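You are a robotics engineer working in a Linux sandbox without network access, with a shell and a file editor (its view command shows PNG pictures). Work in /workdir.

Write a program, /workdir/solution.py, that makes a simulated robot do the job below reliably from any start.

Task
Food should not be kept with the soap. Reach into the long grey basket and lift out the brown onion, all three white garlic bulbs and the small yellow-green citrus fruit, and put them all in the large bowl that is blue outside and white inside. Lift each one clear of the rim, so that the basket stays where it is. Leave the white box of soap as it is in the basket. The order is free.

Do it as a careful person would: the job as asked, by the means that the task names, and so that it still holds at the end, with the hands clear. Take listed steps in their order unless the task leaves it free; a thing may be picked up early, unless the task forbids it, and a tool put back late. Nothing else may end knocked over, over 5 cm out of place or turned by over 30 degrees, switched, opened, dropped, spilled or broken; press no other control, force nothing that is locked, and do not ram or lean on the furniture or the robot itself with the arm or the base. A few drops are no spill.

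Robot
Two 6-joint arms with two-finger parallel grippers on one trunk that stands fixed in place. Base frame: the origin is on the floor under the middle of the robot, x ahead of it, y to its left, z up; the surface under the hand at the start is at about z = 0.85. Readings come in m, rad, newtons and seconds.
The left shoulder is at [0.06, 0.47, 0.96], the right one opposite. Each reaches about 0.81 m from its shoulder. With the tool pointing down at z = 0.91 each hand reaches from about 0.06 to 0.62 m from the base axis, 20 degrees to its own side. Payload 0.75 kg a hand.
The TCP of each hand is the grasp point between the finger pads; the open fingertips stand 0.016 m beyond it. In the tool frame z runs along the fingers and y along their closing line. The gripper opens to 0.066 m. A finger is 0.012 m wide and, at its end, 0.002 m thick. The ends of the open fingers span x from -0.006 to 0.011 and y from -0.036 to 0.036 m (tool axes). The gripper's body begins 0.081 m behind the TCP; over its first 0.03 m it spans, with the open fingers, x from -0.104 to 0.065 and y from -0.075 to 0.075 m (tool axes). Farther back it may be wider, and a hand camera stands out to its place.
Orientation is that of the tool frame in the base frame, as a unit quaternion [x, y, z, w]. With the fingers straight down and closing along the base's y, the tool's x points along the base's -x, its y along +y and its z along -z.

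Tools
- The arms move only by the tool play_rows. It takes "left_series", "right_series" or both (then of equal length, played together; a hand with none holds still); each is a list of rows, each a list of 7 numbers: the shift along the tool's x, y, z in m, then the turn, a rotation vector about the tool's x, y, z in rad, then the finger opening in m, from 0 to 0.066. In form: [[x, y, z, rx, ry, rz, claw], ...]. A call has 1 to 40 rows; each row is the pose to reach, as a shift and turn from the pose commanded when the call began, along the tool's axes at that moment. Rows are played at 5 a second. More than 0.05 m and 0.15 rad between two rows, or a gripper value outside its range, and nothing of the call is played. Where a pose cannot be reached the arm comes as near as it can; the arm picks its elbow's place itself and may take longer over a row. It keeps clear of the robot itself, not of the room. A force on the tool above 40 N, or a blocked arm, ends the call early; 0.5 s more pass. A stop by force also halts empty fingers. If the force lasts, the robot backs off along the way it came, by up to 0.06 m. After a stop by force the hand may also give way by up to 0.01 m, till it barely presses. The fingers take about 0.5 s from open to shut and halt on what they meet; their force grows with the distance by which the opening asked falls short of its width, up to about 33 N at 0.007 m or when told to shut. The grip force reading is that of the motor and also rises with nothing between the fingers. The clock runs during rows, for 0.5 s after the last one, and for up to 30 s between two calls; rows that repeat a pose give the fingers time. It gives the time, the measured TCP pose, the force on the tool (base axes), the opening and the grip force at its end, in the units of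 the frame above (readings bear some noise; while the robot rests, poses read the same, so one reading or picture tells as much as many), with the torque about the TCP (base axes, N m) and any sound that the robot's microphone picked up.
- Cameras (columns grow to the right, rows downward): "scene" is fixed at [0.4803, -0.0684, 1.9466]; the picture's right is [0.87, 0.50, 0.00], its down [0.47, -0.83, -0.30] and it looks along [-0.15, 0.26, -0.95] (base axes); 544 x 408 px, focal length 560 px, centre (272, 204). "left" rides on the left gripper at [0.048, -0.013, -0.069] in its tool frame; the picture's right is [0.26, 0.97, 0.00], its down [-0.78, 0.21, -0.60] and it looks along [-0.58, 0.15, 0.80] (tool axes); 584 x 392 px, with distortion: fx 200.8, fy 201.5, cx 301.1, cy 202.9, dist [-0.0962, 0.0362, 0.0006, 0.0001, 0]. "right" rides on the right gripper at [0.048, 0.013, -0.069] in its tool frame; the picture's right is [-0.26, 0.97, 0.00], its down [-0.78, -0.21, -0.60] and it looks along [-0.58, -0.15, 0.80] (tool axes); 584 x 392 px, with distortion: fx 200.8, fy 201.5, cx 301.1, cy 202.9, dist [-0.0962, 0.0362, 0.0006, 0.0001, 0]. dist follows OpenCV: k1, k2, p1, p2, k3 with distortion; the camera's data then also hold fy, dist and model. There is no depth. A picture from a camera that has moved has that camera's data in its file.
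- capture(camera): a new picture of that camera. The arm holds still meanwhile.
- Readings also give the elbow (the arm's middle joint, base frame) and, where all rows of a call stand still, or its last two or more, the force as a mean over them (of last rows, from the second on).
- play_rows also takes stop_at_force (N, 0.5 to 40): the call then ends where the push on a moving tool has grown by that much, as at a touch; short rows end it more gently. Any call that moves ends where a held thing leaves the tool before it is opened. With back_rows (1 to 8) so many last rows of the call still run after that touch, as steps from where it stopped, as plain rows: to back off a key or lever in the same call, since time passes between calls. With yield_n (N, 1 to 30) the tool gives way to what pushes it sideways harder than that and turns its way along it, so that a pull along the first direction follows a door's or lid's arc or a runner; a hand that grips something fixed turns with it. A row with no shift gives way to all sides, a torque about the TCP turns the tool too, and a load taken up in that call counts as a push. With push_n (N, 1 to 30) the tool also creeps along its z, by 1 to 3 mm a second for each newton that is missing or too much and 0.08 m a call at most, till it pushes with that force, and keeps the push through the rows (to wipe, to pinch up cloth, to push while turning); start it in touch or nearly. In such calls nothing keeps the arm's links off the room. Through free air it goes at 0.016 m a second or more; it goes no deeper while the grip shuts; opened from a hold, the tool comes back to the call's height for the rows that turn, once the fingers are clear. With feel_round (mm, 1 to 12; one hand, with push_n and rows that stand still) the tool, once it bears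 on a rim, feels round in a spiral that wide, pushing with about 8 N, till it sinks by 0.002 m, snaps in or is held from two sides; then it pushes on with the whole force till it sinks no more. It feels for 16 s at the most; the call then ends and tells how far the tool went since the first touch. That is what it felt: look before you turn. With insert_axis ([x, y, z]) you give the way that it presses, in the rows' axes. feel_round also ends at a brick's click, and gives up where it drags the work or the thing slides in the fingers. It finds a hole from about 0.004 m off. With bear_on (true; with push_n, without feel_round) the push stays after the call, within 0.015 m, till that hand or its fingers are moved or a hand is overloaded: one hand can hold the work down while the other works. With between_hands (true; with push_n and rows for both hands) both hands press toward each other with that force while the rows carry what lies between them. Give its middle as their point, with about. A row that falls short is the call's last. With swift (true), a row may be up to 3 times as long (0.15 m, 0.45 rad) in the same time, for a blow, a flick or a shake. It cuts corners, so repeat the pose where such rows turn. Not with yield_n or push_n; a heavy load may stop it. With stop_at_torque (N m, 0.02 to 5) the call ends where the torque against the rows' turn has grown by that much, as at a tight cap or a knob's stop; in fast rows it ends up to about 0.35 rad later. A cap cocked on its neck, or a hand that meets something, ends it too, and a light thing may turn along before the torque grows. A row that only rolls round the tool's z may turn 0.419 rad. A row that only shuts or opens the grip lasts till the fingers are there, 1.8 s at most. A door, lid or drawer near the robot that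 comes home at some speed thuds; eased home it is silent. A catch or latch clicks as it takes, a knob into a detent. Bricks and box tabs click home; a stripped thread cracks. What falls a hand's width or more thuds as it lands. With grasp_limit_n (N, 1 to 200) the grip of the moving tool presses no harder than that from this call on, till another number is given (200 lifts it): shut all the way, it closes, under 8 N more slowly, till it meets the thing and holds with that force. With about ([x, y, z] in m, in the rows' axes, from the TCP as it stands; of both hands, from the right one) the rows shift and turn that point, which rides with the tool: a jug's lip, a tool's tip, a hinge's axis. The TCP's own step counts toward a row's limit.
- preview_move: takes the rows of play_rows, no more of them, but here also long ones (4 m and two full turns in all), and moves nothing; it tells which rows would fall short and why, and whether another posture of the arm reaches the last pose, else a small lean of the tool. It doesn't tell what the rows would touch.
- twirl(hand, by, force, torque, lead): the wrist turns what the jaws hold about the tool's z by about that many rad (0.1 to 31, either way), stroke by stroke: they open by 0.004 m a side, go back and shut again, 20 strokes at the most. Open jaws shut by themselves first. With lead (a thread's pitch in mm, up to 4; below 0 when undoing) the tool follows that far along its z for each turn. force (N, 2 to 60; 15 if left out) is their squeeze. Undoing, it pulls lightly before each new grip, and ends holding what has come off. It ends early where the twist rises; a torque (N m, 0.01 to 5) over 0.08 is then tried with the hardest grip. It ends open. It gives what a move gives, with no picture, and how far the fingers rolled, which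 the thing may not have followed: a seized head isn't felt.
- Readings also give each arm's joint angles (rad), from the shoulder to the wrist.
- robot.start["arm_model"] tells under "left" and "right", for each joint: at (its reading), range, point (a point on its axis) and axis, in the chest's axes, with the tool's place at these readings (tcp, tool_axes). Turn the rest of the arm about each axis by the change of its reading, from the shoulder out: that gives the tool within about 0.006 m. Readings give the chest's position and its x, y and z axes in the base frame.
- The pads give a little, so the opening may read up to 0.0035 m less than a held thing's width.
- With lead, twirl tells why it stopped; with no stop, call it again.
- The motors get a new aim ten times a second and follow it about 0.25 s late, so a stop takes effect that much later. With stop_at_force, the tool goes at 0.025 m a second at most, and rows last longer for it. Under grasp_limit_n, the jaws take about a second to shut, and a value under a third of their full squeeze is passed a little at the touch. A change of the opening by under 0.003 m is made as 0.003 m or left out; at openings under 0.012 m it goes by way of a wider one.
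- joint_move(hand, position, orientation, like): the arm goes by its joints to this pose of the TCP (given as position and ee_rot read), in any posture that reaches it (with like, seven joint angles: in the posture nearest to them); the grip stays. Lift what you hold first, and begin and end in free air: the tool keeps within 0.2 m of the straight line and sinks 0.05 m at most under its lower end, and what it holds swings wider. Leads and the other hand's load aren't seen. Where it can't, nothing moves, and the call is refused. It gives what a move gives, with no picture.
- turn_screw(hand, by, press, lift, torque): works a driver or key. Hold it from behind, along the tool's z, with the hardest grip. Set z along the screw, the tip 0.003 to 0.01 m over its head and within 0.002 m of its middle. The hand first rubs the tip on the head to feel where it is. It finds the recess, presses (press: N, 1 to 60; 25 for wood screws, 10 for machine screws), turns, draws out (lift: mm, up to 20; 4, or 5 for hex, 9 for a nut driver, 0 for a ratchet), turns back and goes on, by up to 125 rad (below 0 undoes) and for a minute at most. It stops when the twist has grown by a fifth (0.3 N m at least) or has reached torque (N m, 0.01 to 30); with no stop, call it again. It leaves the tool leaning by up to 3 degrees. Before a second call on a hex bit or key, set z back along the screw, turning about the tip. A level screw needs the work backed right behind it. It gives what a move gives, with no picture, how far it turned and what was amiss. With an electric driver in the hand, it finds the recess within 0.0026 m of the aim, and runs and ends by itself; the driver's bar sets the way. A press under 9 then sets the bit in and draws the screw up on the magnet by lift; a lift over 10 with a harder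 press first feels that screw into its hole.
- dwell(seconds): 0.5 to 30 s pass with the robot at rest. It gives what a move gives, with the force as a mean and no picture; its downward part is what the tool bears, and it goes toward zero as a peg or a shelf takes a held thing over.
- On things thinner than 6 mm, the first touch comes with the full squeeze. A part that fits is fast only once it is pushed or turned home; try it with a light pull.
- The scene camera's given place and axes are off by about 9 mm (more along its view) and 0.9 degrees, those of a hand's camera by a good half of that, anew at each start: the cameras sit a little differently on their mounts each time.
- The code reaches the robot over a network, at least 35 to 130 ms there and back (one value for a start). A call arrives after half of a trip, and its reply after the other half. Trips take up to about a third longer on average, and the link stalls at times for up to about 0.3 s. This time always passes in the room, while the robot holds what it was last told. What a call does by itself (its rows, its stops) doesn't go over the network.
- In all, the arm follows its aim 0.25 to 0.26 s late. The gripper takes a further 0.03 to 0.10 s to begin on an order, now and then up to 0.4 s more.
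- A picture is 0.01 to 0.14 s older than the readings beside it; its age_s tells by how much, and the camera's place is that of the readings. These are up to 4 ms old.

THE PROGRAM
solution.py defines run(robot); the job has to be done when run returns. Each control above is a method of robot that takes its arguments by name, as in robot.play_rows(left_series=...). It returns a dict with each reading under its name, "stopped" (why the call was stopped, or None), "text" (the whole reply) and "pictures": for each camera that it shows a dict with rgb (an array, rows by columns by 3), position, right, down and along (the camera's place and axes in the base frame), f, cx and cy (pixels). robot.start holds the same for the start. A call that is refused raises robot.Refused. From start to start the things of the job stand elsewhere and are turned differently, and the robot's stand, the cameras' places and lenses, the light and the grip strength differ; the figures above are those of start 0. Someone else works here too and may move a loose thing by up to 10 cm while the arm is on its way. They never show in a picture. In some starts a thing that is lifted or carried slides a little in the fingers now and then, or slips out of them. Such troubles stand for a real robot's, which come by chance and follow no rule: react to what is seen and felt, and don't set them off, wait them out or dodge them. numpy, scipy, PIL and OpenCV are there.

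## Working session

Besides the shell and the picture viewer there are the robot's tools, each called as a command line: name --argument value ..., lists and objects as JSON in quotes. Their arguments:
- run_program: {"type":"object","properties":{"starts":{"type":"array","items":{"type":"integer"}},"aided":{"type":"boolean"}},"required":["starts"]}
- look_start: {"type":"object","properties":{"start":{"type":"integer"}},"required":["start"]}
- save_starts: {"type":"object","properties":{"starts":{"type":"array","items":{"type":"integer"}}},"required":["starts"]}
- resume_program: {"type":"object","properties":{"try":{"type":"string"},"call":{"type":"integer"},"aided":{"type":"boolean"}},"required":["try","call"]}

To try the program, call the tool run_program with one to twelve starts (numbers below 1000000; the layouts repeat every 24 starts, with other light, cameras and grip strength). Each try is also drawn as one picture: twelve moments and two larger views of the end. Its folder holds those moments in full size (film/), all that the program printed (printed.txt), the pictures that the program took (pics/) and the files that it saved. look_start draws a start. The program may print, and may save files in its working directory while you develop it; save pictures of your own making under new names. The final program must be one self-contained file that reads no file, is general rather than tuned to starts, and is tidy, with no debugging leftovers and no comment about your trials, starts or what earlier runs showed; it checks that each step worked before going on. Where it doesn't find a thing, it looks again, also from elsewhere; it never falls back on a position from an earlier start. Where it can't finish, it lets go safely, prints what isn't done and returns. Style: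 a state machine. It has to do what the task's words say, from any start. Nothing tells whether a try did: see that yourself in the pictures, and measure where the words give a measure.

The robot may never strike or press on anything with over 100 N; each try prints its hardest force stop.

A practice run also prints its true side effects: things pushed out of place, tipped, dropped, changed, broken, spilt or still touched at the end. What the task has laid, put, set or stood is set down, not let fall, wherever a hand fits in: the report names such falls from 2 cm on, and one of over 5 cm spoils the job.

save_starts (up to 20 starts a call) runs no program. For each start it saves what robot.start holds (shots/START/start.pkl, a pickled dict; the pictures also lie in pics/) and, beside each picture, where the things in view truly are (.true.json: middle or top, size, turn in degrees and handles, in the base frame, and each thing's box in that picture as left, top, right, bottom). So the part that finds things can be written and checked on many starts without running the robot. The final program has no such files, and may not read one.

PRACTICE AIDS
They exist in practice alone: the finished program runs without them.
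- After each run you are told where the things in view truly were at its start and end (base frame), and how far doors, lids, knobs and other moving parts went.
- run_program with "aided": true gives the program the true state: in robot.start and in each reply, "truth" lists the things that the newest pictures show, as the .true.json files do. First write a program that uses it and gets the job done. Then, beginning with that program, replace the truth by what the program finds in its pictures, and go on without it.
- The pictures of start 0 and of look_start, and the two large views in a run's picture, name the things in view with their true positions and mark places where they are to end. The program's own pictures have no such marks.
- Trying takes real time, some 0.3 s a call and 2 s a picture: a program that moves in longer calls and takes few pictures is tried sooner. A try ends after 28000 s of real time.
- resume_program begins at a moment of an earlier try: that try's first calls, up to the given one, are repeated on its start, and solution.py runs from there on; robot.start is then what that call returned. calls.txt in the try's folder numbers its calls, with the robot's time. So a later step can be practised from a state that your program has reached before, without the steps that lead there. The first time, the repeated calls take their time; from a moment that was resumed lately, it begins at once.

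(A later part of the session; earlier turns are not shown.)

View /workdir/view/a.png

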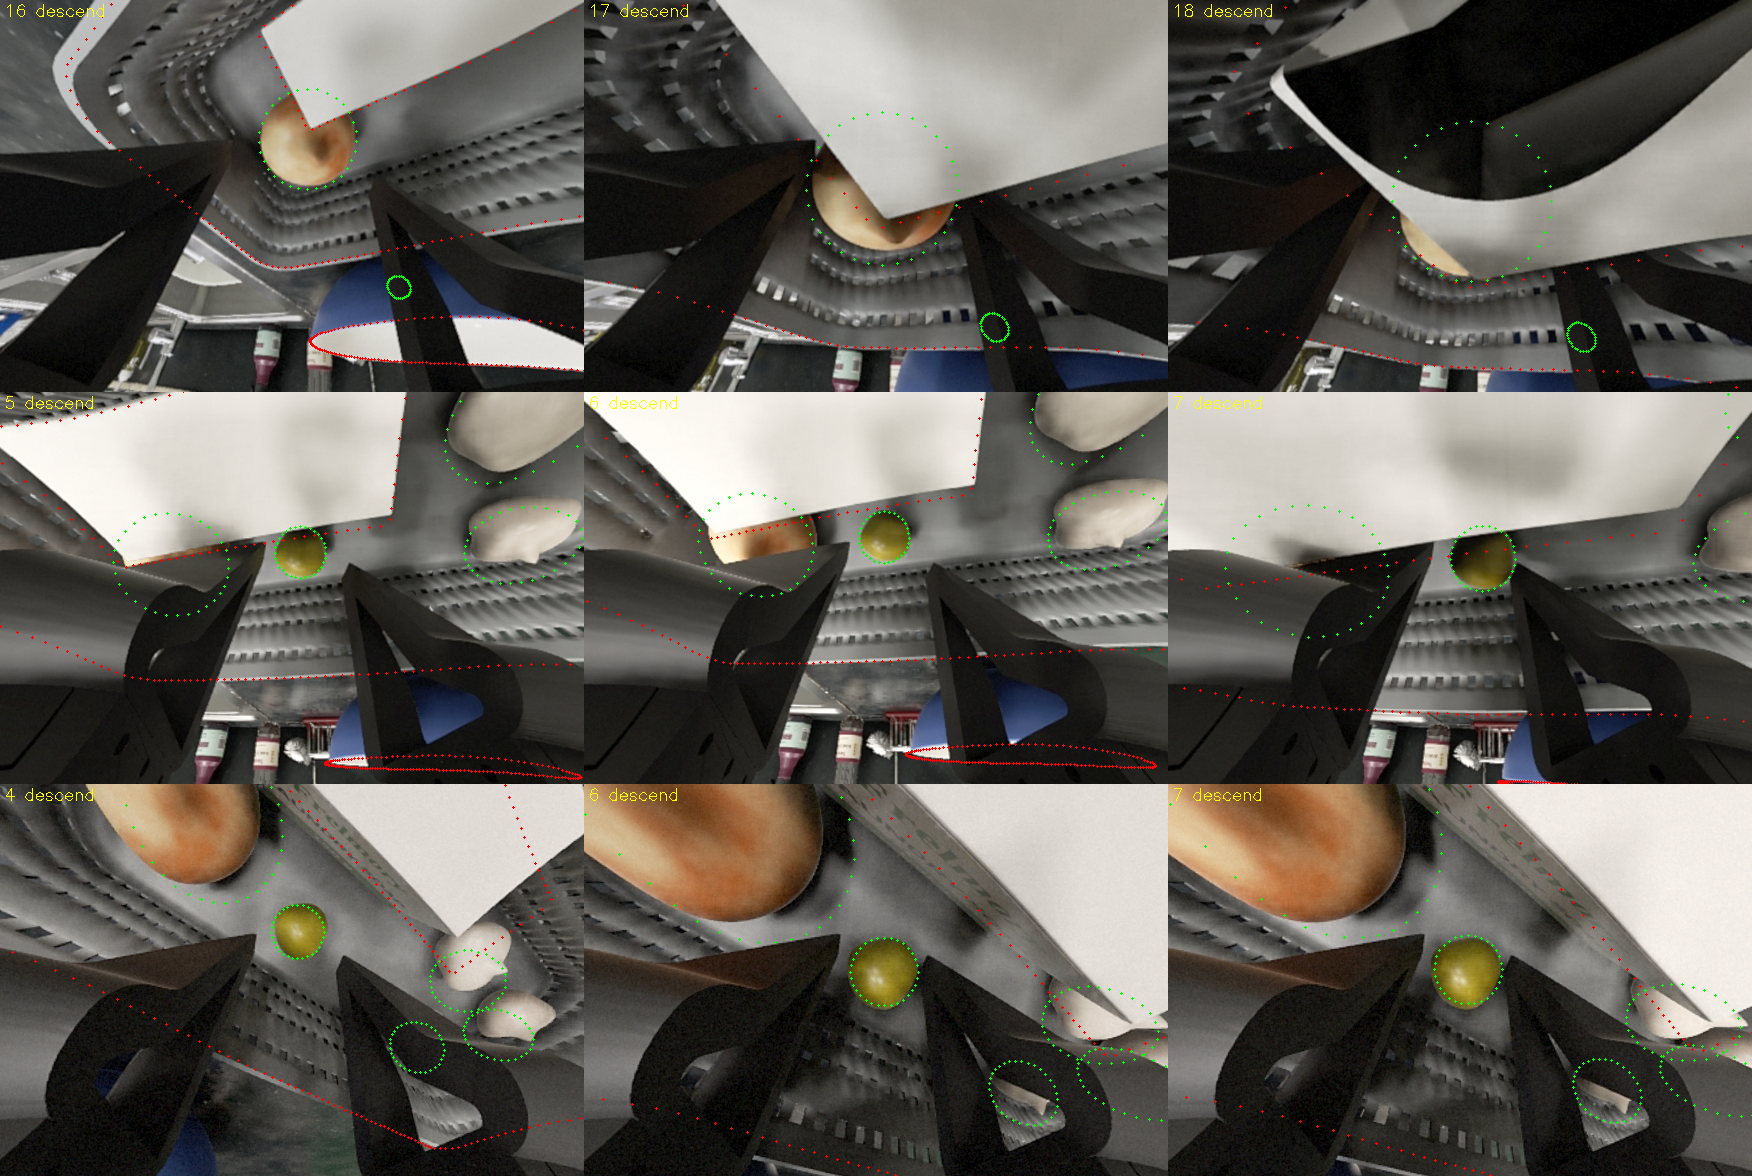

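```bash
cd /workdir; ls; ls src dev runs; cat build.sh; cat src/a_head.py src/b_view.py
```

```text
build.sh
dev
pics
runs
shots
solution.py
src
start0
view
dev:
base.py
cam.py
fing.py
geo.py
hooks.py
kin.py
lib.py
mont.py
moved.py
replay.py
show.py
t_anchor.py
t_carve.py
t_fk.py
t_garlic.py
t_grip.py
t_plan.py
t_scene.py
t_show.py
truepose.py

runs:
003_start22
004_start22
005_start22
006_start1
006_start3
006_start5
007_start11
007_start20
007_start22
007_start9
008_start1
009_start12
009_start2
009_start20
009_start22
009_start4
009_start6
009_start7
009_start9
010_start22
010_start4
011_start22
011_start4
011_start9

src:
a_head.py
b_view.py
c_things.py
d_arm.py
e_plan.py
f_job.py
#!/bin/bash
cd /workdir
python3 - <<'P'
import glob
parts=[open(f).read().strip('\n') for f in sorted(glob.glob('src/[a-z]_*.py'))]
open('dev/lib.py','w').write('\n\n\n'.join(parts)+'\n')
P
cat dev/hooks.py >> dev/lib.py
cp dev/lib.py solution.py
"""Moves the onion, the three garlic bulbs and the citrus fruit from the basket to the bowl.

The scene camera gives the layout.  The hand's camera then ties the hand to the rim of the
basket or of the bowl and guides the fingers.  Lengths are in metres, angles in radians.
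"""
import copy
from collections import namedtuple

import cv2
import numpy as np
from scipy import ndimage
from scipy.spatial.transform import Rotation

COUNTER_Z = 0.85
COUNTER_MIDDLE, COUNTER_HALF = (0.52, 0.08), (0.46, 0.52)
RADIUS = {"citrus": 0.0145, "onion": 0.028, "garlic": 0.0195}
WANTED = {"citrus": 1, "onion": 1, "garlic": 3}

UP = np.array([0.0, 0.0, 1.0])


def turn(vector):
    return Rotation.from_rotvec(vector).as_matrix()


def turn_z(angle):
    return turn(np.multiply.outer(angle, UP))


def rotvec(matrix):
    return Rotation.from_matrix(matrix).as_rotvec()


def unit(vectors):
    return vectors / (np.linalg.norm(vectors, axis=-1, keepdims=True) + 1e-12)


# ---------------------------------------------------------------- pictures

class View:
    """A picture, split into brightness and colour, with its camera."""

    def __init__(self, picture):
        self.position = np.array(picture["position"], float)
        axes = np.column_stack([picture["right"], picture["down"], picture["along"]])
        self.axes = Rotation.from_matrix(axes).as_matrix()
        self.focal = np.array([picture["f"], picture.get("fy", picture["f"])])
        self.centre = np.array([picture["cx"], picture["cy"]]) - 0.5
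        self.dist = np.array(picture.get("dist", np.zeros(5)), float)
        rgb = cv2.GaussianBlur(np.asarray(picture["rgb"], np.float32), (0, 0), 0.6)
        self.grey = rgb.mean(axis=2)
        self.light = np.log(self.grey + 20)
        logs = np.log(rgb + 8)
        red, yellow = logs[..., 0] - logs[..., 1], logs[..., 1] - logs[..., 2]
        neutral = (self.grey > 50) & (self.grey < 240) & (np.hypot(red, yellow) < 0.3)
        neutral = neutral if neutral.any() else ~neutral
        self.red = red - np.median(red[neutral])
        self.yellow = yellow - np.median(yellow[neutral])
        self.hidden = np.zeros(self.grey.shape, np.float32)

    def placed(self, position, axes):
        other = copy.copy(self)
        other.position, other.axes = position, axes
        return other

    def project(self, points):
        """Pixels of points; those outside the lens's field land far off the picture."""
        local = (points - self.position) @ self.axes
        depth = np.maximum(local[..., 2], 1e-4)
        x, y = local[..., 0] / depth, local[..., 1] / depth
        r2 = np.minimum(x * x + y * y, 5.0)
        k1, k2, p1, p2, k3 = self.dist
        gain = 1 + r2 * (k1 + r2 * (k2 + r2 * k3))
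        bent = np.stack([x * gain + 2 * p1 * x * y + p2 * (r2 + 2 * x * x),
                         y * gain + 2 * p2 * x * y + p1 * (r2 + 2 * y * y)], axis=-1)
        return np.clip(bent * self.focal + self.centre, -5000, 5000)

    def read(self, image, pixels):
        """Values of an image at pixels; NaN where these are off the picture or hidden."""
        masked = np.where(self.hidden > 0, np.nan, image).astype(np.float32)
        where = [pixels[..., 1].ravel(), pixels[..., 0].ravel()]
        values = ndimage.map_coordinates(masked, where, order=1, cval=np.nan, prefilter=False)
        return values.reshape(pixels.shape[:-1])

    def hiding(self, *solids, margin=2):
        """The same view without the pixels that the given convex sets of points cover."""
        other = copy.copy(self)
        mask = np.zeros(self.grey.shape, np.uint8)
        for points in solids:
            ahead = points[(points - self.position) @ self.axes[:, 2] > 0.004]
            if len(ahead) > 2:
                hull = cv2.convexHull(np.round(self.project(ahead)).astype(np.int32))
                cv2.fillConvexPoly(mask, hull, 1)
        mask = cv2.dilate(mask, np.ones((2 * margin + 1,) * 2, np.uint8))
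        other.hidden = np.maximum(self.hidden, mask)
        return other

    def evidence(self, kind):
        """An image in which food of this kind is bright against its surroundings."""
        citrus = ramp(self.yellow, 0.3, 0.8) * ramp(self.red, -0.2, -0.05)
        citrus = citrus * ramp(self.yellow - 3 * self.red, 0.0, 0.3)
        if kind == "citrus":
            return citrus
        if kind == "onion":
            orange = ramp(self.red + self.yellow, 0.14, 0.36) * ramp(self.red, 0.02, 0.08)
            return orange * (1 - citrus)
        return 2.5 * self.light + 2.0 * np.clip(self.red + self.yellow, 0.0, 0.12)


def ramp(values, low, high):
    return np.clip((values - low) / (high - low), 0.0, 1.0)


def ground_grid(middle, half, step, z):
    """Points of a level square grid, indexed by x and y."""
    xs, ys = (np.arange(m - h, m + h + step / 2, step) for m, h in zip(middle[:2], half))
    x, y = np.meshgrid(xs, ys, indexing="ij")
    return np.stack([x, y, np.full_like(x, z)], axis=-1)


def rounded_box(half_x, half_y, corner, spacing):
    """Points round a level rectangle with round corners, and their outward normals."""
    points, normals = [], []
    for quarter in range(4):
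        a, b = (half_x, half_y) if quarter % 2 == 0 else (half_y, half_x)
        side = np.arange(corner - b + spacing / 2, b - corner, spacing)
        arc = np.arange(spacing / 2, corner * np.pi / 2, spacing) / max(corner, 1e-9)
        out = np.column_stack([np.cos(arc), np.sin(arc), 0 * arc])
        spin = turn_z(quarter * np.pi / 2).T
        points += [np.column_stack([0 * side + a, side, 0 * side]) @ spin,
                   ([a - corner, b - corner, 0] + corner * out) @ spin]
        normals += [np.tile(spin[0], (len(side), 1)), out @ spin]
    return np.concatenate(points), np.concatenate(normals)


def ball_spokes(view, centres, count):
    """Unit vectors across the line of sight, all round each centre."""
    sight = unit(centres - view.position)
    first = unit(np.cross(sight, view.axes[:, 1]))
    second = np.cross(sight, first)
    angles = np.linspace(0, 2 * np.pi, count, endpoint=False)[:, None]
    return first[..., None, :] * np.cos(angles) + second[..., None, :] * np.sin(angles)


Outline = namedtuple("Outline", "points normals image line contrast")
Fit = namedtuple("Fit", "values support seen")


def find_edges(view, outline, reach):
    """Pixels of the edges (or light lines) nearest an outline, with normals and weights."""
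    pixels = view.project(outline.points)
    tangents = np.cross(outline.normals, UP) if outline.line is not None else None
    stride = view.project(outline.points + 0.001 * outline.normals) - pixels
    normals = unit(stride)
    if tangents is not None:
        along = unit(view.project(outline.points + 0.001 * tangents) - pixels)
        normals = unit(stride - along * np.sum(stride * along, axis=1, keepdims=True))
    offsets = np.arange(-reach, reach + 0.25, 0.5)
    probes = pixels[:, None] + offsets[:, None] * normals[:, None]
    gap = np.full(len(pixels), 1.5)
    if outline.line:
        gap = np.clip(np.sum(stride * normals, axis=1) * outline.line * 1000, 2.0, 14.0)
    aside = (gap[:, None] * normals)[:, None]
    inner, outer = (view.read(outline.image, probes + s * aside) for s in (-1, 1))
    if outline.line:
        middle = sum(view.read(outline.image, probes + s * aside) for s in (-0.3, 0, 0.3)) / 3
        response = np.minimum(middle - 0.5 * (inner + outer), 2.5 * (middle - np.fmax(inner, outer)))
    else:
        response = inner - outer
    seen = np.isfinite(response[:, len(offsets) // 2])
    response = np.nan_to_num(response, nan=-1.0)
    best = np.argmax(response * (1 - 0.4 * (offsets / reach) ** 2), axis=1)
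    rows = np.arange(len(pixels))
    weights = ramp(response[rows, best] / outline.contrast, 0.4, 1.0) * seen
    return probes[rows, best], normals, weights, seen


def fit_outlines(model, start, spread, reaches, prior=None, noise=4.0):
    """Fits values so that model(values), a view and its outlines, lies on the picture's edges."""
    values, spread = np.array(start, float), np.array(spread, float)
    prior = values.copy() if prior is None else prior

    def pixels_at(trial):
        view, outlines = model(trial)
        return view.project(np.concatenate([o.points for o in outlines]))

    for reach in reaches:
        view, outlines = model(values)
        found = [find_edges(view, outline, reach) for outline in outlines]
        edges, normals, weights, seen = (np.concatenate(part) for part in zip(*found))
        pixels = pixels_at(values)
        slopes = np.column_stack([np.sum((pixels_at(values + step) - pixels) * normals, axis=1)
                                  for step in np.diag(spread * 0.01)]) * 100
        misses = np.sum((edges - pixels) * normals, axis=1)
        change = np.zeros(len(values))
        for width in np.geomspace(reach, max(0.25 * reach, 0.8), 5):
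            trust = weights / (1 + ((misses - slopes @ change) / width) ** 2) ** 2 / noise ** 2
            change = np.linalg.solve(slopes.T @ (slopes * trust[:, None]) + np.eye(len(values)),
                                     slopes.T @ (misses * trust) + (prior - values) / spread)
        values += change * spread
    agree = weights * (np.abs(misses - slopes @ change) < 0.5 * reach)
    return Fit(values, agree.sum() / max(seen.sum(), 1), seen.mean())
```

```bash
cd /workdir; cat src/c_things.py
```

```text
# ---------------------------------------------------------------- the things

def corner_distance(first, second):
    """Signed distance to the region in which both signed distances are negative."""
    return np.hypot(np.maximum(first, 0), np.maximum(second, 0)) + np.minimum(np.maximum(first, second), 0)


class Flat:
    """A thing whose level top outline is known; its pose is x, y and yaw."""

    def __init__(self, pose):
        self.pose = np.array(pose, float)
        self.centre = np.array([pose[0], pose[1], self.TOP])
        self.axes = turn_z(pose[2])

    def local(self, points):
        return (points - self.centre) @ self.axes

    def outline(self, view, size=1.0):
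        points, normals = self.SHAPE
        return Outline(self.centre + size * points @ self.axes.T, normals @ self.axes.T,
                       view.light, self.LINE, self.CONTRAST)

    @classmethod
    def fitted(cls, view, pose, reaches=(5, 4, 3, 2, 2)):
        fit = fit_outlines(lambda v: (view, [cls(v[:3]).outline(view, v[3])]), (*pose, 1.0),
                           (0.02, 0.02, 0.2, 0.02), reaches, noise=2.0)
        return cls(fit.values[:3]), fit

    @classmethod
    def find(cls, view, middle=COUNTER_MIDDLE, half=COUNTER_HALF):
        """Tries the outline at every place and turn, then fits the best; None if none fits."""
        step = 0.002
        grid = ground_grid(middle, half, step, cls.TOP)
        maps = cls.edge_maps(view.read(view.light, view.project(grid)))
        trials = []
        for yaw in cls.YAWS:
            points, normals = (part @ turn_z(yaw).T for part in cls.SHAPE)
            size = int(np.abs(points).max() / step) + 2
            cells = np.round(points[:, :2] / step).astype(int) + size
            score = 0
            for image, weights in zip(maps, cls.edge_weights(normals)):
                kernel = np.zeros((2 * size + 1,) * 2, np.float32)
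                np.add.at(kernel, tuple(cells.T), weights)
                score = score + cv2.filter2D(image, -1, kernel, borderType=cv2.BORDER_CONSTANT)
            for _ in range(3):
                row, column = np.unravel_index(np.argmax(score), score.shape)
                trials.append((score[row, column], *grid[row, column, :2], yaw))
                score[max(row - 3, 0):row + 4, max(column - 3, 0):column + 4] = -np.inf
        fits = [cls.fitted(view, trial[1:]) for trial in sorted(trials, reverse=True)[:5]]
        found, fit = max(fits, key=lambda pair: pair[1].support * pair[1].seen)
        return found if fit.support > cls.SUPPORT and fit.seen > 0.5 else None

    @staticmethod
    def edge_maps(plan):
        slopes = np.nan_to_num(np.gradient(cv2.GaussianBlur(plan, (0, 0), 1.0)))
        return list((slopes / (np.hypot(*slopes) + 0.05)).astype(np.float32))

    @staticmethod
    def edge_weights(normals):
        return [-normals[:, 0], -normals[:, 1]]


class Soap(Flat):
    TOP, HEIGHT, HALF = 0.915, 0.061, (0.044, 0.017)
    SHAPE, YAWS = rounded_box(*HALF, 0.0, 0.003), np.radians(np.arange(0, 180, 6))
    LINE, CONTRAST, SUPPORT = 0.0, 0.12, 0.6

    def corners(self):
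        signs = np.array([(x, y, z) for x in (-1, 1) for y in (-1, 1) for z in (-1, 0)])
        return self.centre + signs * [*self.HALF, self.HEIGHT] @ self.axes.T

    def distance(self, points):
        local = self.local(points)
        beside = corner_distance(np.abs(local[..., 0]) - self.HALF[0], np.abs(local[..., 1]) - self.HALF[1])
        return corner_distance(beside, local[..., 2])


class Vessel(Flat):
    """An open container; wall() is the signed distance out from its inner wall."""

    def holds(self, point):
        return self.wall(np.array([point[0], point[1], self.TOP])) < -0.008

    def distance(self, points, from_inside=False):
        wall = self.wall(points)
        return corner_distance(-wall if from_inside else wall - 0.008, points[..., 2] - self.TOP)


class Bowl(Vessel):
    TOP, FLOOR, RIM = 0.949, 0.858, 0.1245
    SHAPE, YAWS = rounded_box(RIM, RIM, RIM, 0.005), (0.0,)
    LINE, CONTRAST, SUPPORT = 0.0, 0.3, 0.7
    FLAT, CURVE, CURVE_Z = 0.012, 0.1075, 0.962

    def beyond_flat(self, points):
        return np.maximum(np.linalg.norm(points[..., :2] - self.centre[:2], axis=-1) - self.FLAT, 0)

    def wall(self, points):
        return np.hypot(self.beyond_flat(points), np.maximum(self.CURVE_Z - points[..., 2], 0)) - self.CURVE

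    def resting(self, points, radius):
        """Centres of balls that touch the bowl's inside over these places."""
        drop = np.sqrt(np.maximum((self.CURVE - radius) ** 2 - self.beyond_flat(points) ** 2, 0))
        heights = np.maximum(self.CURVE_Z - drop, self.FLOOR + radius)
        return np.concatenate([points[..., :2], heights[..., None]], axis=-1)


class Basket(Vessel):
    TOP, FLOOR = 0.919, 0.854
    SHAPE, YAWS = rounded_box(0.161, 0.072, 0.022, 0.005), np.radians(np.arange(0, 180, 2))
    LINE, CONTRAST, SUPPORT = 0.006, 0.15, 0.6
    INSIDE, CORNER, FLARE = (0.157, 0.067), 0.018, 0.2

    def wall(self, points):
        local = self.local(points)
        along, across = (np.abs(local[..., i]) - self.INSIDE[i] + self.CORNER for i in (0, 1))
        return corner_distance(along, across) - self.CORNER - self.FLARE * np.minimum(local[..., 2], 0)

    @staticmethod
    def edge_maps(plan):
        disc = cv2.getStructuringElement(cv2.MORPH_ELLIPSE, (7, 7))
        lines = cv2.morphologyEx(np.nan_to_num(plan, nan=9.0), cv2.MORPH_TOPHAT, disc)
        lines = np.where(np.isnan(plan), 0, ramp(lines, 0.08, 0.3)).astype(np.float32)
        return [cv2.GaussianBlur(lines, (0, 0), 1.0) - cv2.GaussianBlur(lines, (0, 0), 5.0)]

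    @staticmethod
    def edge_weights(normals):
        return [np.ones(len(normals))]


class Food:
    """A piece of food, taken as a ball."""

    def __init__(self, kind, centre):
        self.kind, self.centre, self.radius = kind, np.array(centre, float), RADIUS[kind]

    def distance(self, points):
        return np.linalg.norm(points - self.centre, axis=-1) - self.radius

    def fit(self, view, height_spread, visible=None):
        """Fits centre and radius to the outline, or to the part of it that can be seen."""
        image = view.evidence(self.kind)
        shown = slice(None)
        if visible is not None:
            shown = visible(view.position, self.centre + 1.1 * self.radius * ball_spokes(view, self.centre, 48))
            if shown.sum() < 8:
                return Fit(np.r_[self.centre, self.radius], 0.0, 0.0)

        def model(values):
            centre, radius = values[:3], values[3]
            spokes = ball_spokes(view, centre, 48)[shown]
            cone = radius / np.sqrt(1 - (radius / np.linalg.norm(centre - view.position)) ** 2)
            return view, [Outline(centre + cone * spokes, spokes, image, None, 0.3)]

        size = view.focal[0] * self.radius / np.linalg.norm(self.centre - view.position)
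        reaches = [max(2.0, share * size) for share in (0.4, 0.3, 0.2, 0.2)]
        spread = (0.02, 0.02, height_spread, 0.04 * self.radius)
        fit = fit_outlines(model, (*self.centre, self.radius), spread, reaches)
        return fit._replace(seen=fit.seen * np.ones(48)[shown].sum() / 48)


def ball_scores(view, kind, centres):
    """How well a ball of this kind of food at each centre matches the picture, up to 1."""
    spokes = ball_spokes(view, centres, 20) * RADIUS[kind]
    image = view.evidence(kind)
    core, inner, outer = (view.read(image, view.project(centres[..., None, :] + share * spokes))
                          for share in (0.3, 0.72, 1.3))
    contrast = np.clip(np.minimum(inner, core + 0.3) - outer, -1, 1)
    seen = np.isfinite(contrast).sum(axis=-1)
    return np.nansum(contrast, axis=-1) / np.maximum(seen, 13)


def find_balls(view, kind, centres, least):
    """Those of the centres that match this kind of food, the best first, with their scores."""
    scores = ball_scores(view, kind, centres)
    found = []
    while len(found) < 8 and scores.max() > least:
        best = np.unravel_index(np.argmax(scores), scores.shape)
        found.append((centres[best], scores[best]))
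        scores[np.linalg.norm(centres - centres[best], axis=-1) < 1.5 * RADIUS[kind]] = -1
    return found


class Layout:
    """Where the basket, the bowl, the soap and the food are."""

    def __init__(self, basket, bowl, soap, food):
        self.basket, self.bowl, self.soap, self.food = basket, bowl, soap, food

    def vessel_at(self, point):
        return next((vessel for vessel in (self.basket, self.bowl) if vessel.holds(point)), None)

    def floor_at(self, point):
        vessel = self.vessel_at(point)
        return vessel.FLOOR if vessel else COUNTER_Z

    def clearance(self, points, target):
        """Distance of points from all that stands round the target, the floor aside."""
        home = self.vessel_at(target.centre)
        distances = [vessel.distance(points, vessel is home) for vessel in (self.basket, self.bowl)]
        distances += [thing.distance(points) for thing in [self.soap, *self.food]
                      if thing is not target and np.linalg.norm(thing.centre - target.centre) < 0.2]
        return np.min(distances, axis=0)

    def visible(self, eyes, points, target):
        """Whether nothing stands between each eye and its points."""
        shares = np.linspace(0.06, 0.9, 15)[:, None]
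        rays = points[..., None, :] + shares * (eyes[..., None, None, :] - points[..., None, :])
        return self.clearance(rays, target).min(axis=-1) > 0
```

```bash
cd /workdir; cat src/d_arm.py
```

```text
# ---------------------------------------------------------------- the arms

UPPER_ARM = np.array([0.05955, 0.0, 0.3])
FOREARM, HAND = 0.3, 0.1998
JOINT_LIMITS = np.array([(-1.9, 1.9), (-1.2, 1.2), (0.36, 2.7), (-1.3, 1.3), (0.25, 2.15), (-2.7, 2.7)])
LAG = np.array([(-0.004, -0.036, -0.016, -0.005, -0.007, -0.005), (0.003, -0.005, 0.002, 0.006, 0.005, 0.005)])
LAG_RANGE = np.array([0.004, 0.02, 0.012, 0.008, 0.008, 0.006])
OPEN = 0.066
FINGERTIP = 0.016


def turn_y(angle):
    return turn(np.multiply.outer(angle, [0.0, 1.0, 0.0]))


def eased(steps):
    """Shares of a way, from a gentle start to a gentle end, in a little more than so many steps."""
    shares = np.linspace(0, 1, int(steps) + 3)[1:, None]
    return shares - 0.35 * np.sin(2 * np.pi * shares) / (2 * np.pi)


def lean(heading, tilt, roll):
    """Tool axes with the fingers down, swung out towards heading by tilt and rolled."""
    return turn_z(heading) @ turn_y(-tilt) @ turn_z(roll) @ np.diag([-1.0, 1.0, -1.0])


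def finger_points(opening, side):
    """Points on one finger in the tool frame; it tapers towards its tip."""
    return np.array([(x, side * (opening / 2 + y), FINGERTIP - back)
                     for back in np.linspace(0, 0.064, 9)
                     for x in (-0.0047 - 0.35 * back, 0.0, 0.0047 + max(0.23 * back, 0.7 * back - 0.022))
                     for y in (0.09 * back, 0.0025 + min(0.41 * back, 0.024))])


def hand_points(opening, sign):
    """Points on the fingers, their rail, the camera, the bracket opposite it and the wrist."""
    rail = [(x * min(0.033, 0.039 - 0.26 * abs(y)), y, z) for x in (-1, 0, 1)
            for y in np.linspace(-0.075, 0.075, 11) for z in (-0.07, -0.095)]
    camera = [(x, -sign * y, z) for y in (0.005, 0.023)
              for x, z in ((0.043, -0.075), (0.055, -0.068), (0.065, -0.081), (0.053, -0.09))]
    bracket = [(x, y, z) for y in (-0.022, 0.0, 0.022)
               for x, z in ((-0.06, -0.1), (-0.1, -0.094), (-0.113, -0.117))]
    wrist = [(0.035 * np.cos(angle), 0.035 * np.sin(angle), z)
             for angle in np.arange(0, 6.2, np.pi / 4) for z in np.linspace(-0.115, -0.215, 6)]
    return np.concatenate([finger_points(opening, -1), finger_points(opening, 1), rail, camera, bracket, wrist])


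def finger_outline(view, opening):
    """The edges that the camera sees of both fingers; the view is in the tool frame."""
    points, normals = [], []
    for side in (-1, 1):
        inner, outer = (np.array([x, side * opening / 2, FINGERTIP]) for x in (-0.0047, 0.0047))
        edges = [(inner, outer - inner, np.linspace(0.2, 0.8, 6)),
                 (inner, 0.03 * np.array([-0.353, side * 0.095, -1]), np.linspace(0.05, 1, 14)),
                 (outer + [0, side * 0.0025, 0], 0.03 * np.array([0.21, side * 0.418, -1]),
                  np.linspace(0.08, 1, 14))]
        for first, span, shares in edges:
            line = first + shares[:, None] * span
            across = unit(np.cross(span, line - view.position))
            inwards = np.sum(across * ([0, side * (opening / 2 + 0.003), 0] - line), axis=1)
            points.append(line)
            normals.append(across * np.sign(inwards)[:, None])
    return Outline(np.concatenate(points), np.concatenate(normals), view.grey / 255, None, 0.3)


class Blocked(Exception):
    """A move ended early or could not be made."""


class Arm:
    """One arm with its hand camera.

    Its poses are given in the frame of the scene picture.  `error` holds the shift of that frame
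    and the errors of the joint readings, as the hand camera finds them; `lag` holds how far each
    joint trails its command when it turns down or up.
    """

    def __init__(self, robot, side):
        self.robot, self.side = robot, side
        self.sign = 1 if side == "left" else -1
        start = robot.start
        self.shoulder = np.add(start["chest position"], start["arm_model"][side]["point"][1])
        self.error = np.zeros(9)
        self.lag = LAG.copy()
        self.opening = OPEN
        self.command = None
        self.note(start)
        camera = View(start["pictures"][side])
        axes = Rotation.from_quat(start[side + "_ee_rot"]).as_matrix()
        self.mount = (camera.position - start[side + "_position"]) @ axes, axes.T @ camera.axes
        self.calibrated = False

    def note(self, reply):
        flip = -self.sign
        self.joints = np.delete(reply[self.side + "_joint angles"], 2) * [flip, 1, 1, flip, 1, flip]
        self.force = np.array(reply[self.side + "_ft_force"])
        self.width = reply[self.side + "_grip_width"]

    def heading(self, point):
        return np.arctan2(point[1] - self.shoulder[1], point[0] - self.shoulder[0])

    def forward(self, joints):
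        upper = turn_z(joints[0]) @ turn_y(joints[1])
        fore = upper @ turn_y(joints[2])
        axes = fore @ turn_z(joints[3]) @ turn_y(joints[4]) @ turn_z(joints[5])
        return self.shoulder + upper @ UPPER_ARM + FOREARM * fore[:, 2] + HAND * axes[:, 2], axes

    def pose(self, error=None):
        """Position and axes of the tool."""
        error = self.error if error is None else error
        position, axes = self.forward(self.joints + error[3:])
        return position + error[:3], axes

    def joints_for(self, position, axes):
        """Joint readings, elbow up, for one pose or for many; NaN where out of reach."""
        wrist = position - self.error[:3] - HAND * axes[..., 2] - self.shoulder
        upper, crook = np.linalg.norm(UPPER_ARM), np.arctan2(UPPER_ARM[0], UPPER_ARM[2])
        cosine = (np.sum(wrist ** 2, axis=-1) - upper ** 2 - FOREARM ** 2) / (2 * upper * FOREARM)
        bend = np.arccos(np.where(np.abs(cosine) <= 1, cosine, np.nan))
        waist = np.arctan2(wrist[..., 1], wrist[..., 0])
        slope = (np.arctan2(np.hypot(wrist[..., 0], wrist[..., 1]), wrist[..., 2])
                 - np.arctan2(FOREARM * np.sin(bend), upper + FOREARM * np.cos(bend)))
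        pitch = slope + bend
        fore = np.stack([np.cos(waist) * np.sin(pitch), np.sin(waist) * np.sin(pitch), np.cos(pitch)], -1)
        aside = np.stack([-np.sin(waist), np.cos(waist), 0 * waist], -1)
        local = np.stack([np.cross(aside, fore), aside, fore], axis=-2) @ axes
        return np.stack([waist, slope - crook, bend + crook,
                         np.arctan2(local[..., 1, 2], local[..., 0, 2]),
                         np.arccos(np.clip(local[..., 2, 2], -1, 1)),
                         np.arctan2(local[..., 2, 1], -local[..., 2, 0])], axis=-1) - self.error[3:]

    def reaches(self, position, axes, spare=0.0):
        joints = self.joints_for(position, axes)
        return np.all((joints > JOINT_LIMITS[:, 0] + spare) & (joints < JOINT_LIMITS[:, 1] - spare), axis=-1)

    def reachable_axes(self, position, axes):
        """These axes, swung outwards as little as the arm needs to reach the position."""
        aside = turn_z(self.heading(position))[:, 1]
        swung = turn(np.multiply.outer(-np.arange(0, 1.2, 0.04), aside)) @ axes
        usable = self.reaches(position, swung, spare=0.1)
        if not usable.any():
            raise Blocked("out of reach")
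        return swung[usable][0]

    def synchronise(self):
        """Commands the present pose outright, so that later rows count from a known command."""
        self.command = self.joints + self.lag.mean(axis=0)
        position, axes = self.forward(self.command)
        self.note(self.robot.joint_move(hand=self.side, position=position.tolist(),
                                        orientation=Rotation.from_matrix(axes).as_quat().tolist()))

    def play(self, aims, **options):
        """Plays joint commands as rows; raises Blocked where the call ends early."""
        origin, frame = self.forward(self.command)
        rows = [[*((position - origin) @ frame).tolist(), *rotvec(frame.T @ axes).tolist(), float(self.opening)]
                for position, axes in map(self.forward, aims)]
        reply = self.robot.play_rows(**{self.side + "_series": rows}, **options)
        self.note(reply)
        self.command = aims[-1]
        if reply["stopped"] or "out of reach" in reply["text"]:
            self.command = self.joints
            raise Blocked(reply["stopped"] or "out of reach")

    def follow(self, path):
        """Takes the joints along a path, each commanded ahead by its lag."""
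        start = last = self.joints
        lead, sense, aims = self.command - start, np.zeros(6), [self.command]
        for joints in path:
            turning = np.abs(joints - last) > 0.0015
            sense = np.where(turning, np.sign(joints - last), sense)
            lead = np.where(turning, np.where(sense > 0, self.lag[1], self.lag[0]), lead)
            last = np.where(turning, joints, last)
            aim = joints + lead
            aim[2] = max(aim[2], JOINT_LIMITS[2, 0] - 0.05)
            (old, frame), (new, axes) = self.forward(aims[-1]), self.forward(aim)
            count = int(max(np.linalg.norm(new - old) / 0.045, np.linalg.norm(rotvec(frame.T @ axes)) / 0.13)) + 1
            aims += list(np.linspace(aims[-1], aim, count + 1)[1:])
        for first in range(1, len(aims), 30):
            self.play(aims[first:first + 30])
        for row, way in enumerate((-1, 1)):
            learnt = np.clip(self.command - self.joints, *(LAG[row] + side * LAG_RANGE for side in (-1, 1)))
            self.lag[row] = np.where((sense == way) & (way * (self.joints - start) > 0.006), learnt, self.lag[row])

    def swing(self, goal, pace=0.035):
        """Goes to these joint readings, evenly in the joints."""
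        distance = np.linalg.norm(self.forward(goal)[0] - self.forward(self.joints)[0])
        shares = eased(max(distance / pace, np.linalg.norm(goal - self.joints) / 0.08))
        self.follow(self.joints + shares * (goal - self.joints))

    def travel(self, position, axes, pace=0.035):
        """Goes to a pose, evenly in the joints."""
        goal = self.joints_for(position, axes)
        if np.isnan(goal).any():
            raise Blocked("out of reach")
        self.swing(goal, pace)

    def move(self, position, axes, pace=0.02):
        """Goes to a pose along a straight line, where all of that is within reach."""
        origin, frame = self.pose()
        rotation = rotvec(frame.T @ axes)
        shares = eased(max(np.linalg.norm(position - origin) / pace, np.linalg.norm(rotation) / 0.08))
        path = self.joints_for(origin + shares * (position - origin), frame @ turn(shares * rotation))
        if np.isnan(path).any():
            self.travel(position, axes, pace)
        else:
            self.follow(path)

    def grip(self, opening, rows=3, **options):
        self.opening = opening
        self.play([self.command] * rows, **options)

    def camera_at(self, position, axes):
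        return position + axes @ self.mount[0], axes @ self.mount[1]

    def picture(self):
        return View(self.robot.capture(camera=self.side)["pictures"][self.side])

    def calibrate(self):
        """Finds how the camera sits on the hand, from the fingers before a white ground."""
        view = self.picture()

        def model(values):
            placed = view.placed(self.mount[0] + values[:3], turn(values[3:]) @ self.mount[1])
            return placed, [finger_outline(placed, self.width)]

        fit = fit_outlines(model, np.zeros(6), [0.006] * 3 + [0.008] * 3, (30, 20, 10, 6, 4, 3, 3), noise=1.5)
        if fit.support > 0.6:
            placed, _ = model(fit.values)
            self.mount, self.calibrated = (placed.position, placed.axes), True
        debug('calibrate', mm(fit.values), '%.2f' % fit.support)
        return self.calibrated

    def look(self, *solids):
        """A view from the hand, with the fingers and these solids of the tool frame masked."""
        fingers = [finger_points(self.width, side) for side in (-1, 1)]
        return self.sight(self.picture().placed(*self.mount).hiding(*fingers, *solids, margin=3))

    def sight(self, view, error=None):
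        return view.placed(*self.camera_at(*self.pose(error)))

    def anchor(self, view, vessel, doubt, joint_doubt):
        """Corrects `error` so that the vessel's rim lies where the view shows it, if it does."""
        def model(error):
            placed = self.sight(view, error)
            return placed, [vessel.outline(placed)]

        spread = [doubt, doubt, 0.004] + [joint_doubt] * 6
        shifts = ground_grid((0, 0), (doubt, doubt), doubt, 0).reshape(-1, 3)
        fits = [fit_outlines(model, self.error + np.r_[shift, np.zeros(6)], spread, (20, 12, 8, 5, 3, 3),
                             prior=self.error) for shift in shifts]
        fit = max(fits, key=lambda f: f.support * f.seen)
        debug('anchor', type(vessel).__name__, '%.2f %.2f' % (fit.support, fit.seen), mm(self.pose(fit.values)[0] - self.pose()[0]), np.degrees(rotvec(self.pose(fit.values)[1] @ self.pose()[1].T)).round(1))
        if fit.support < 0.55 or fit.seen < 0.1:
            return False
        self.error = fit.values
        return True
```

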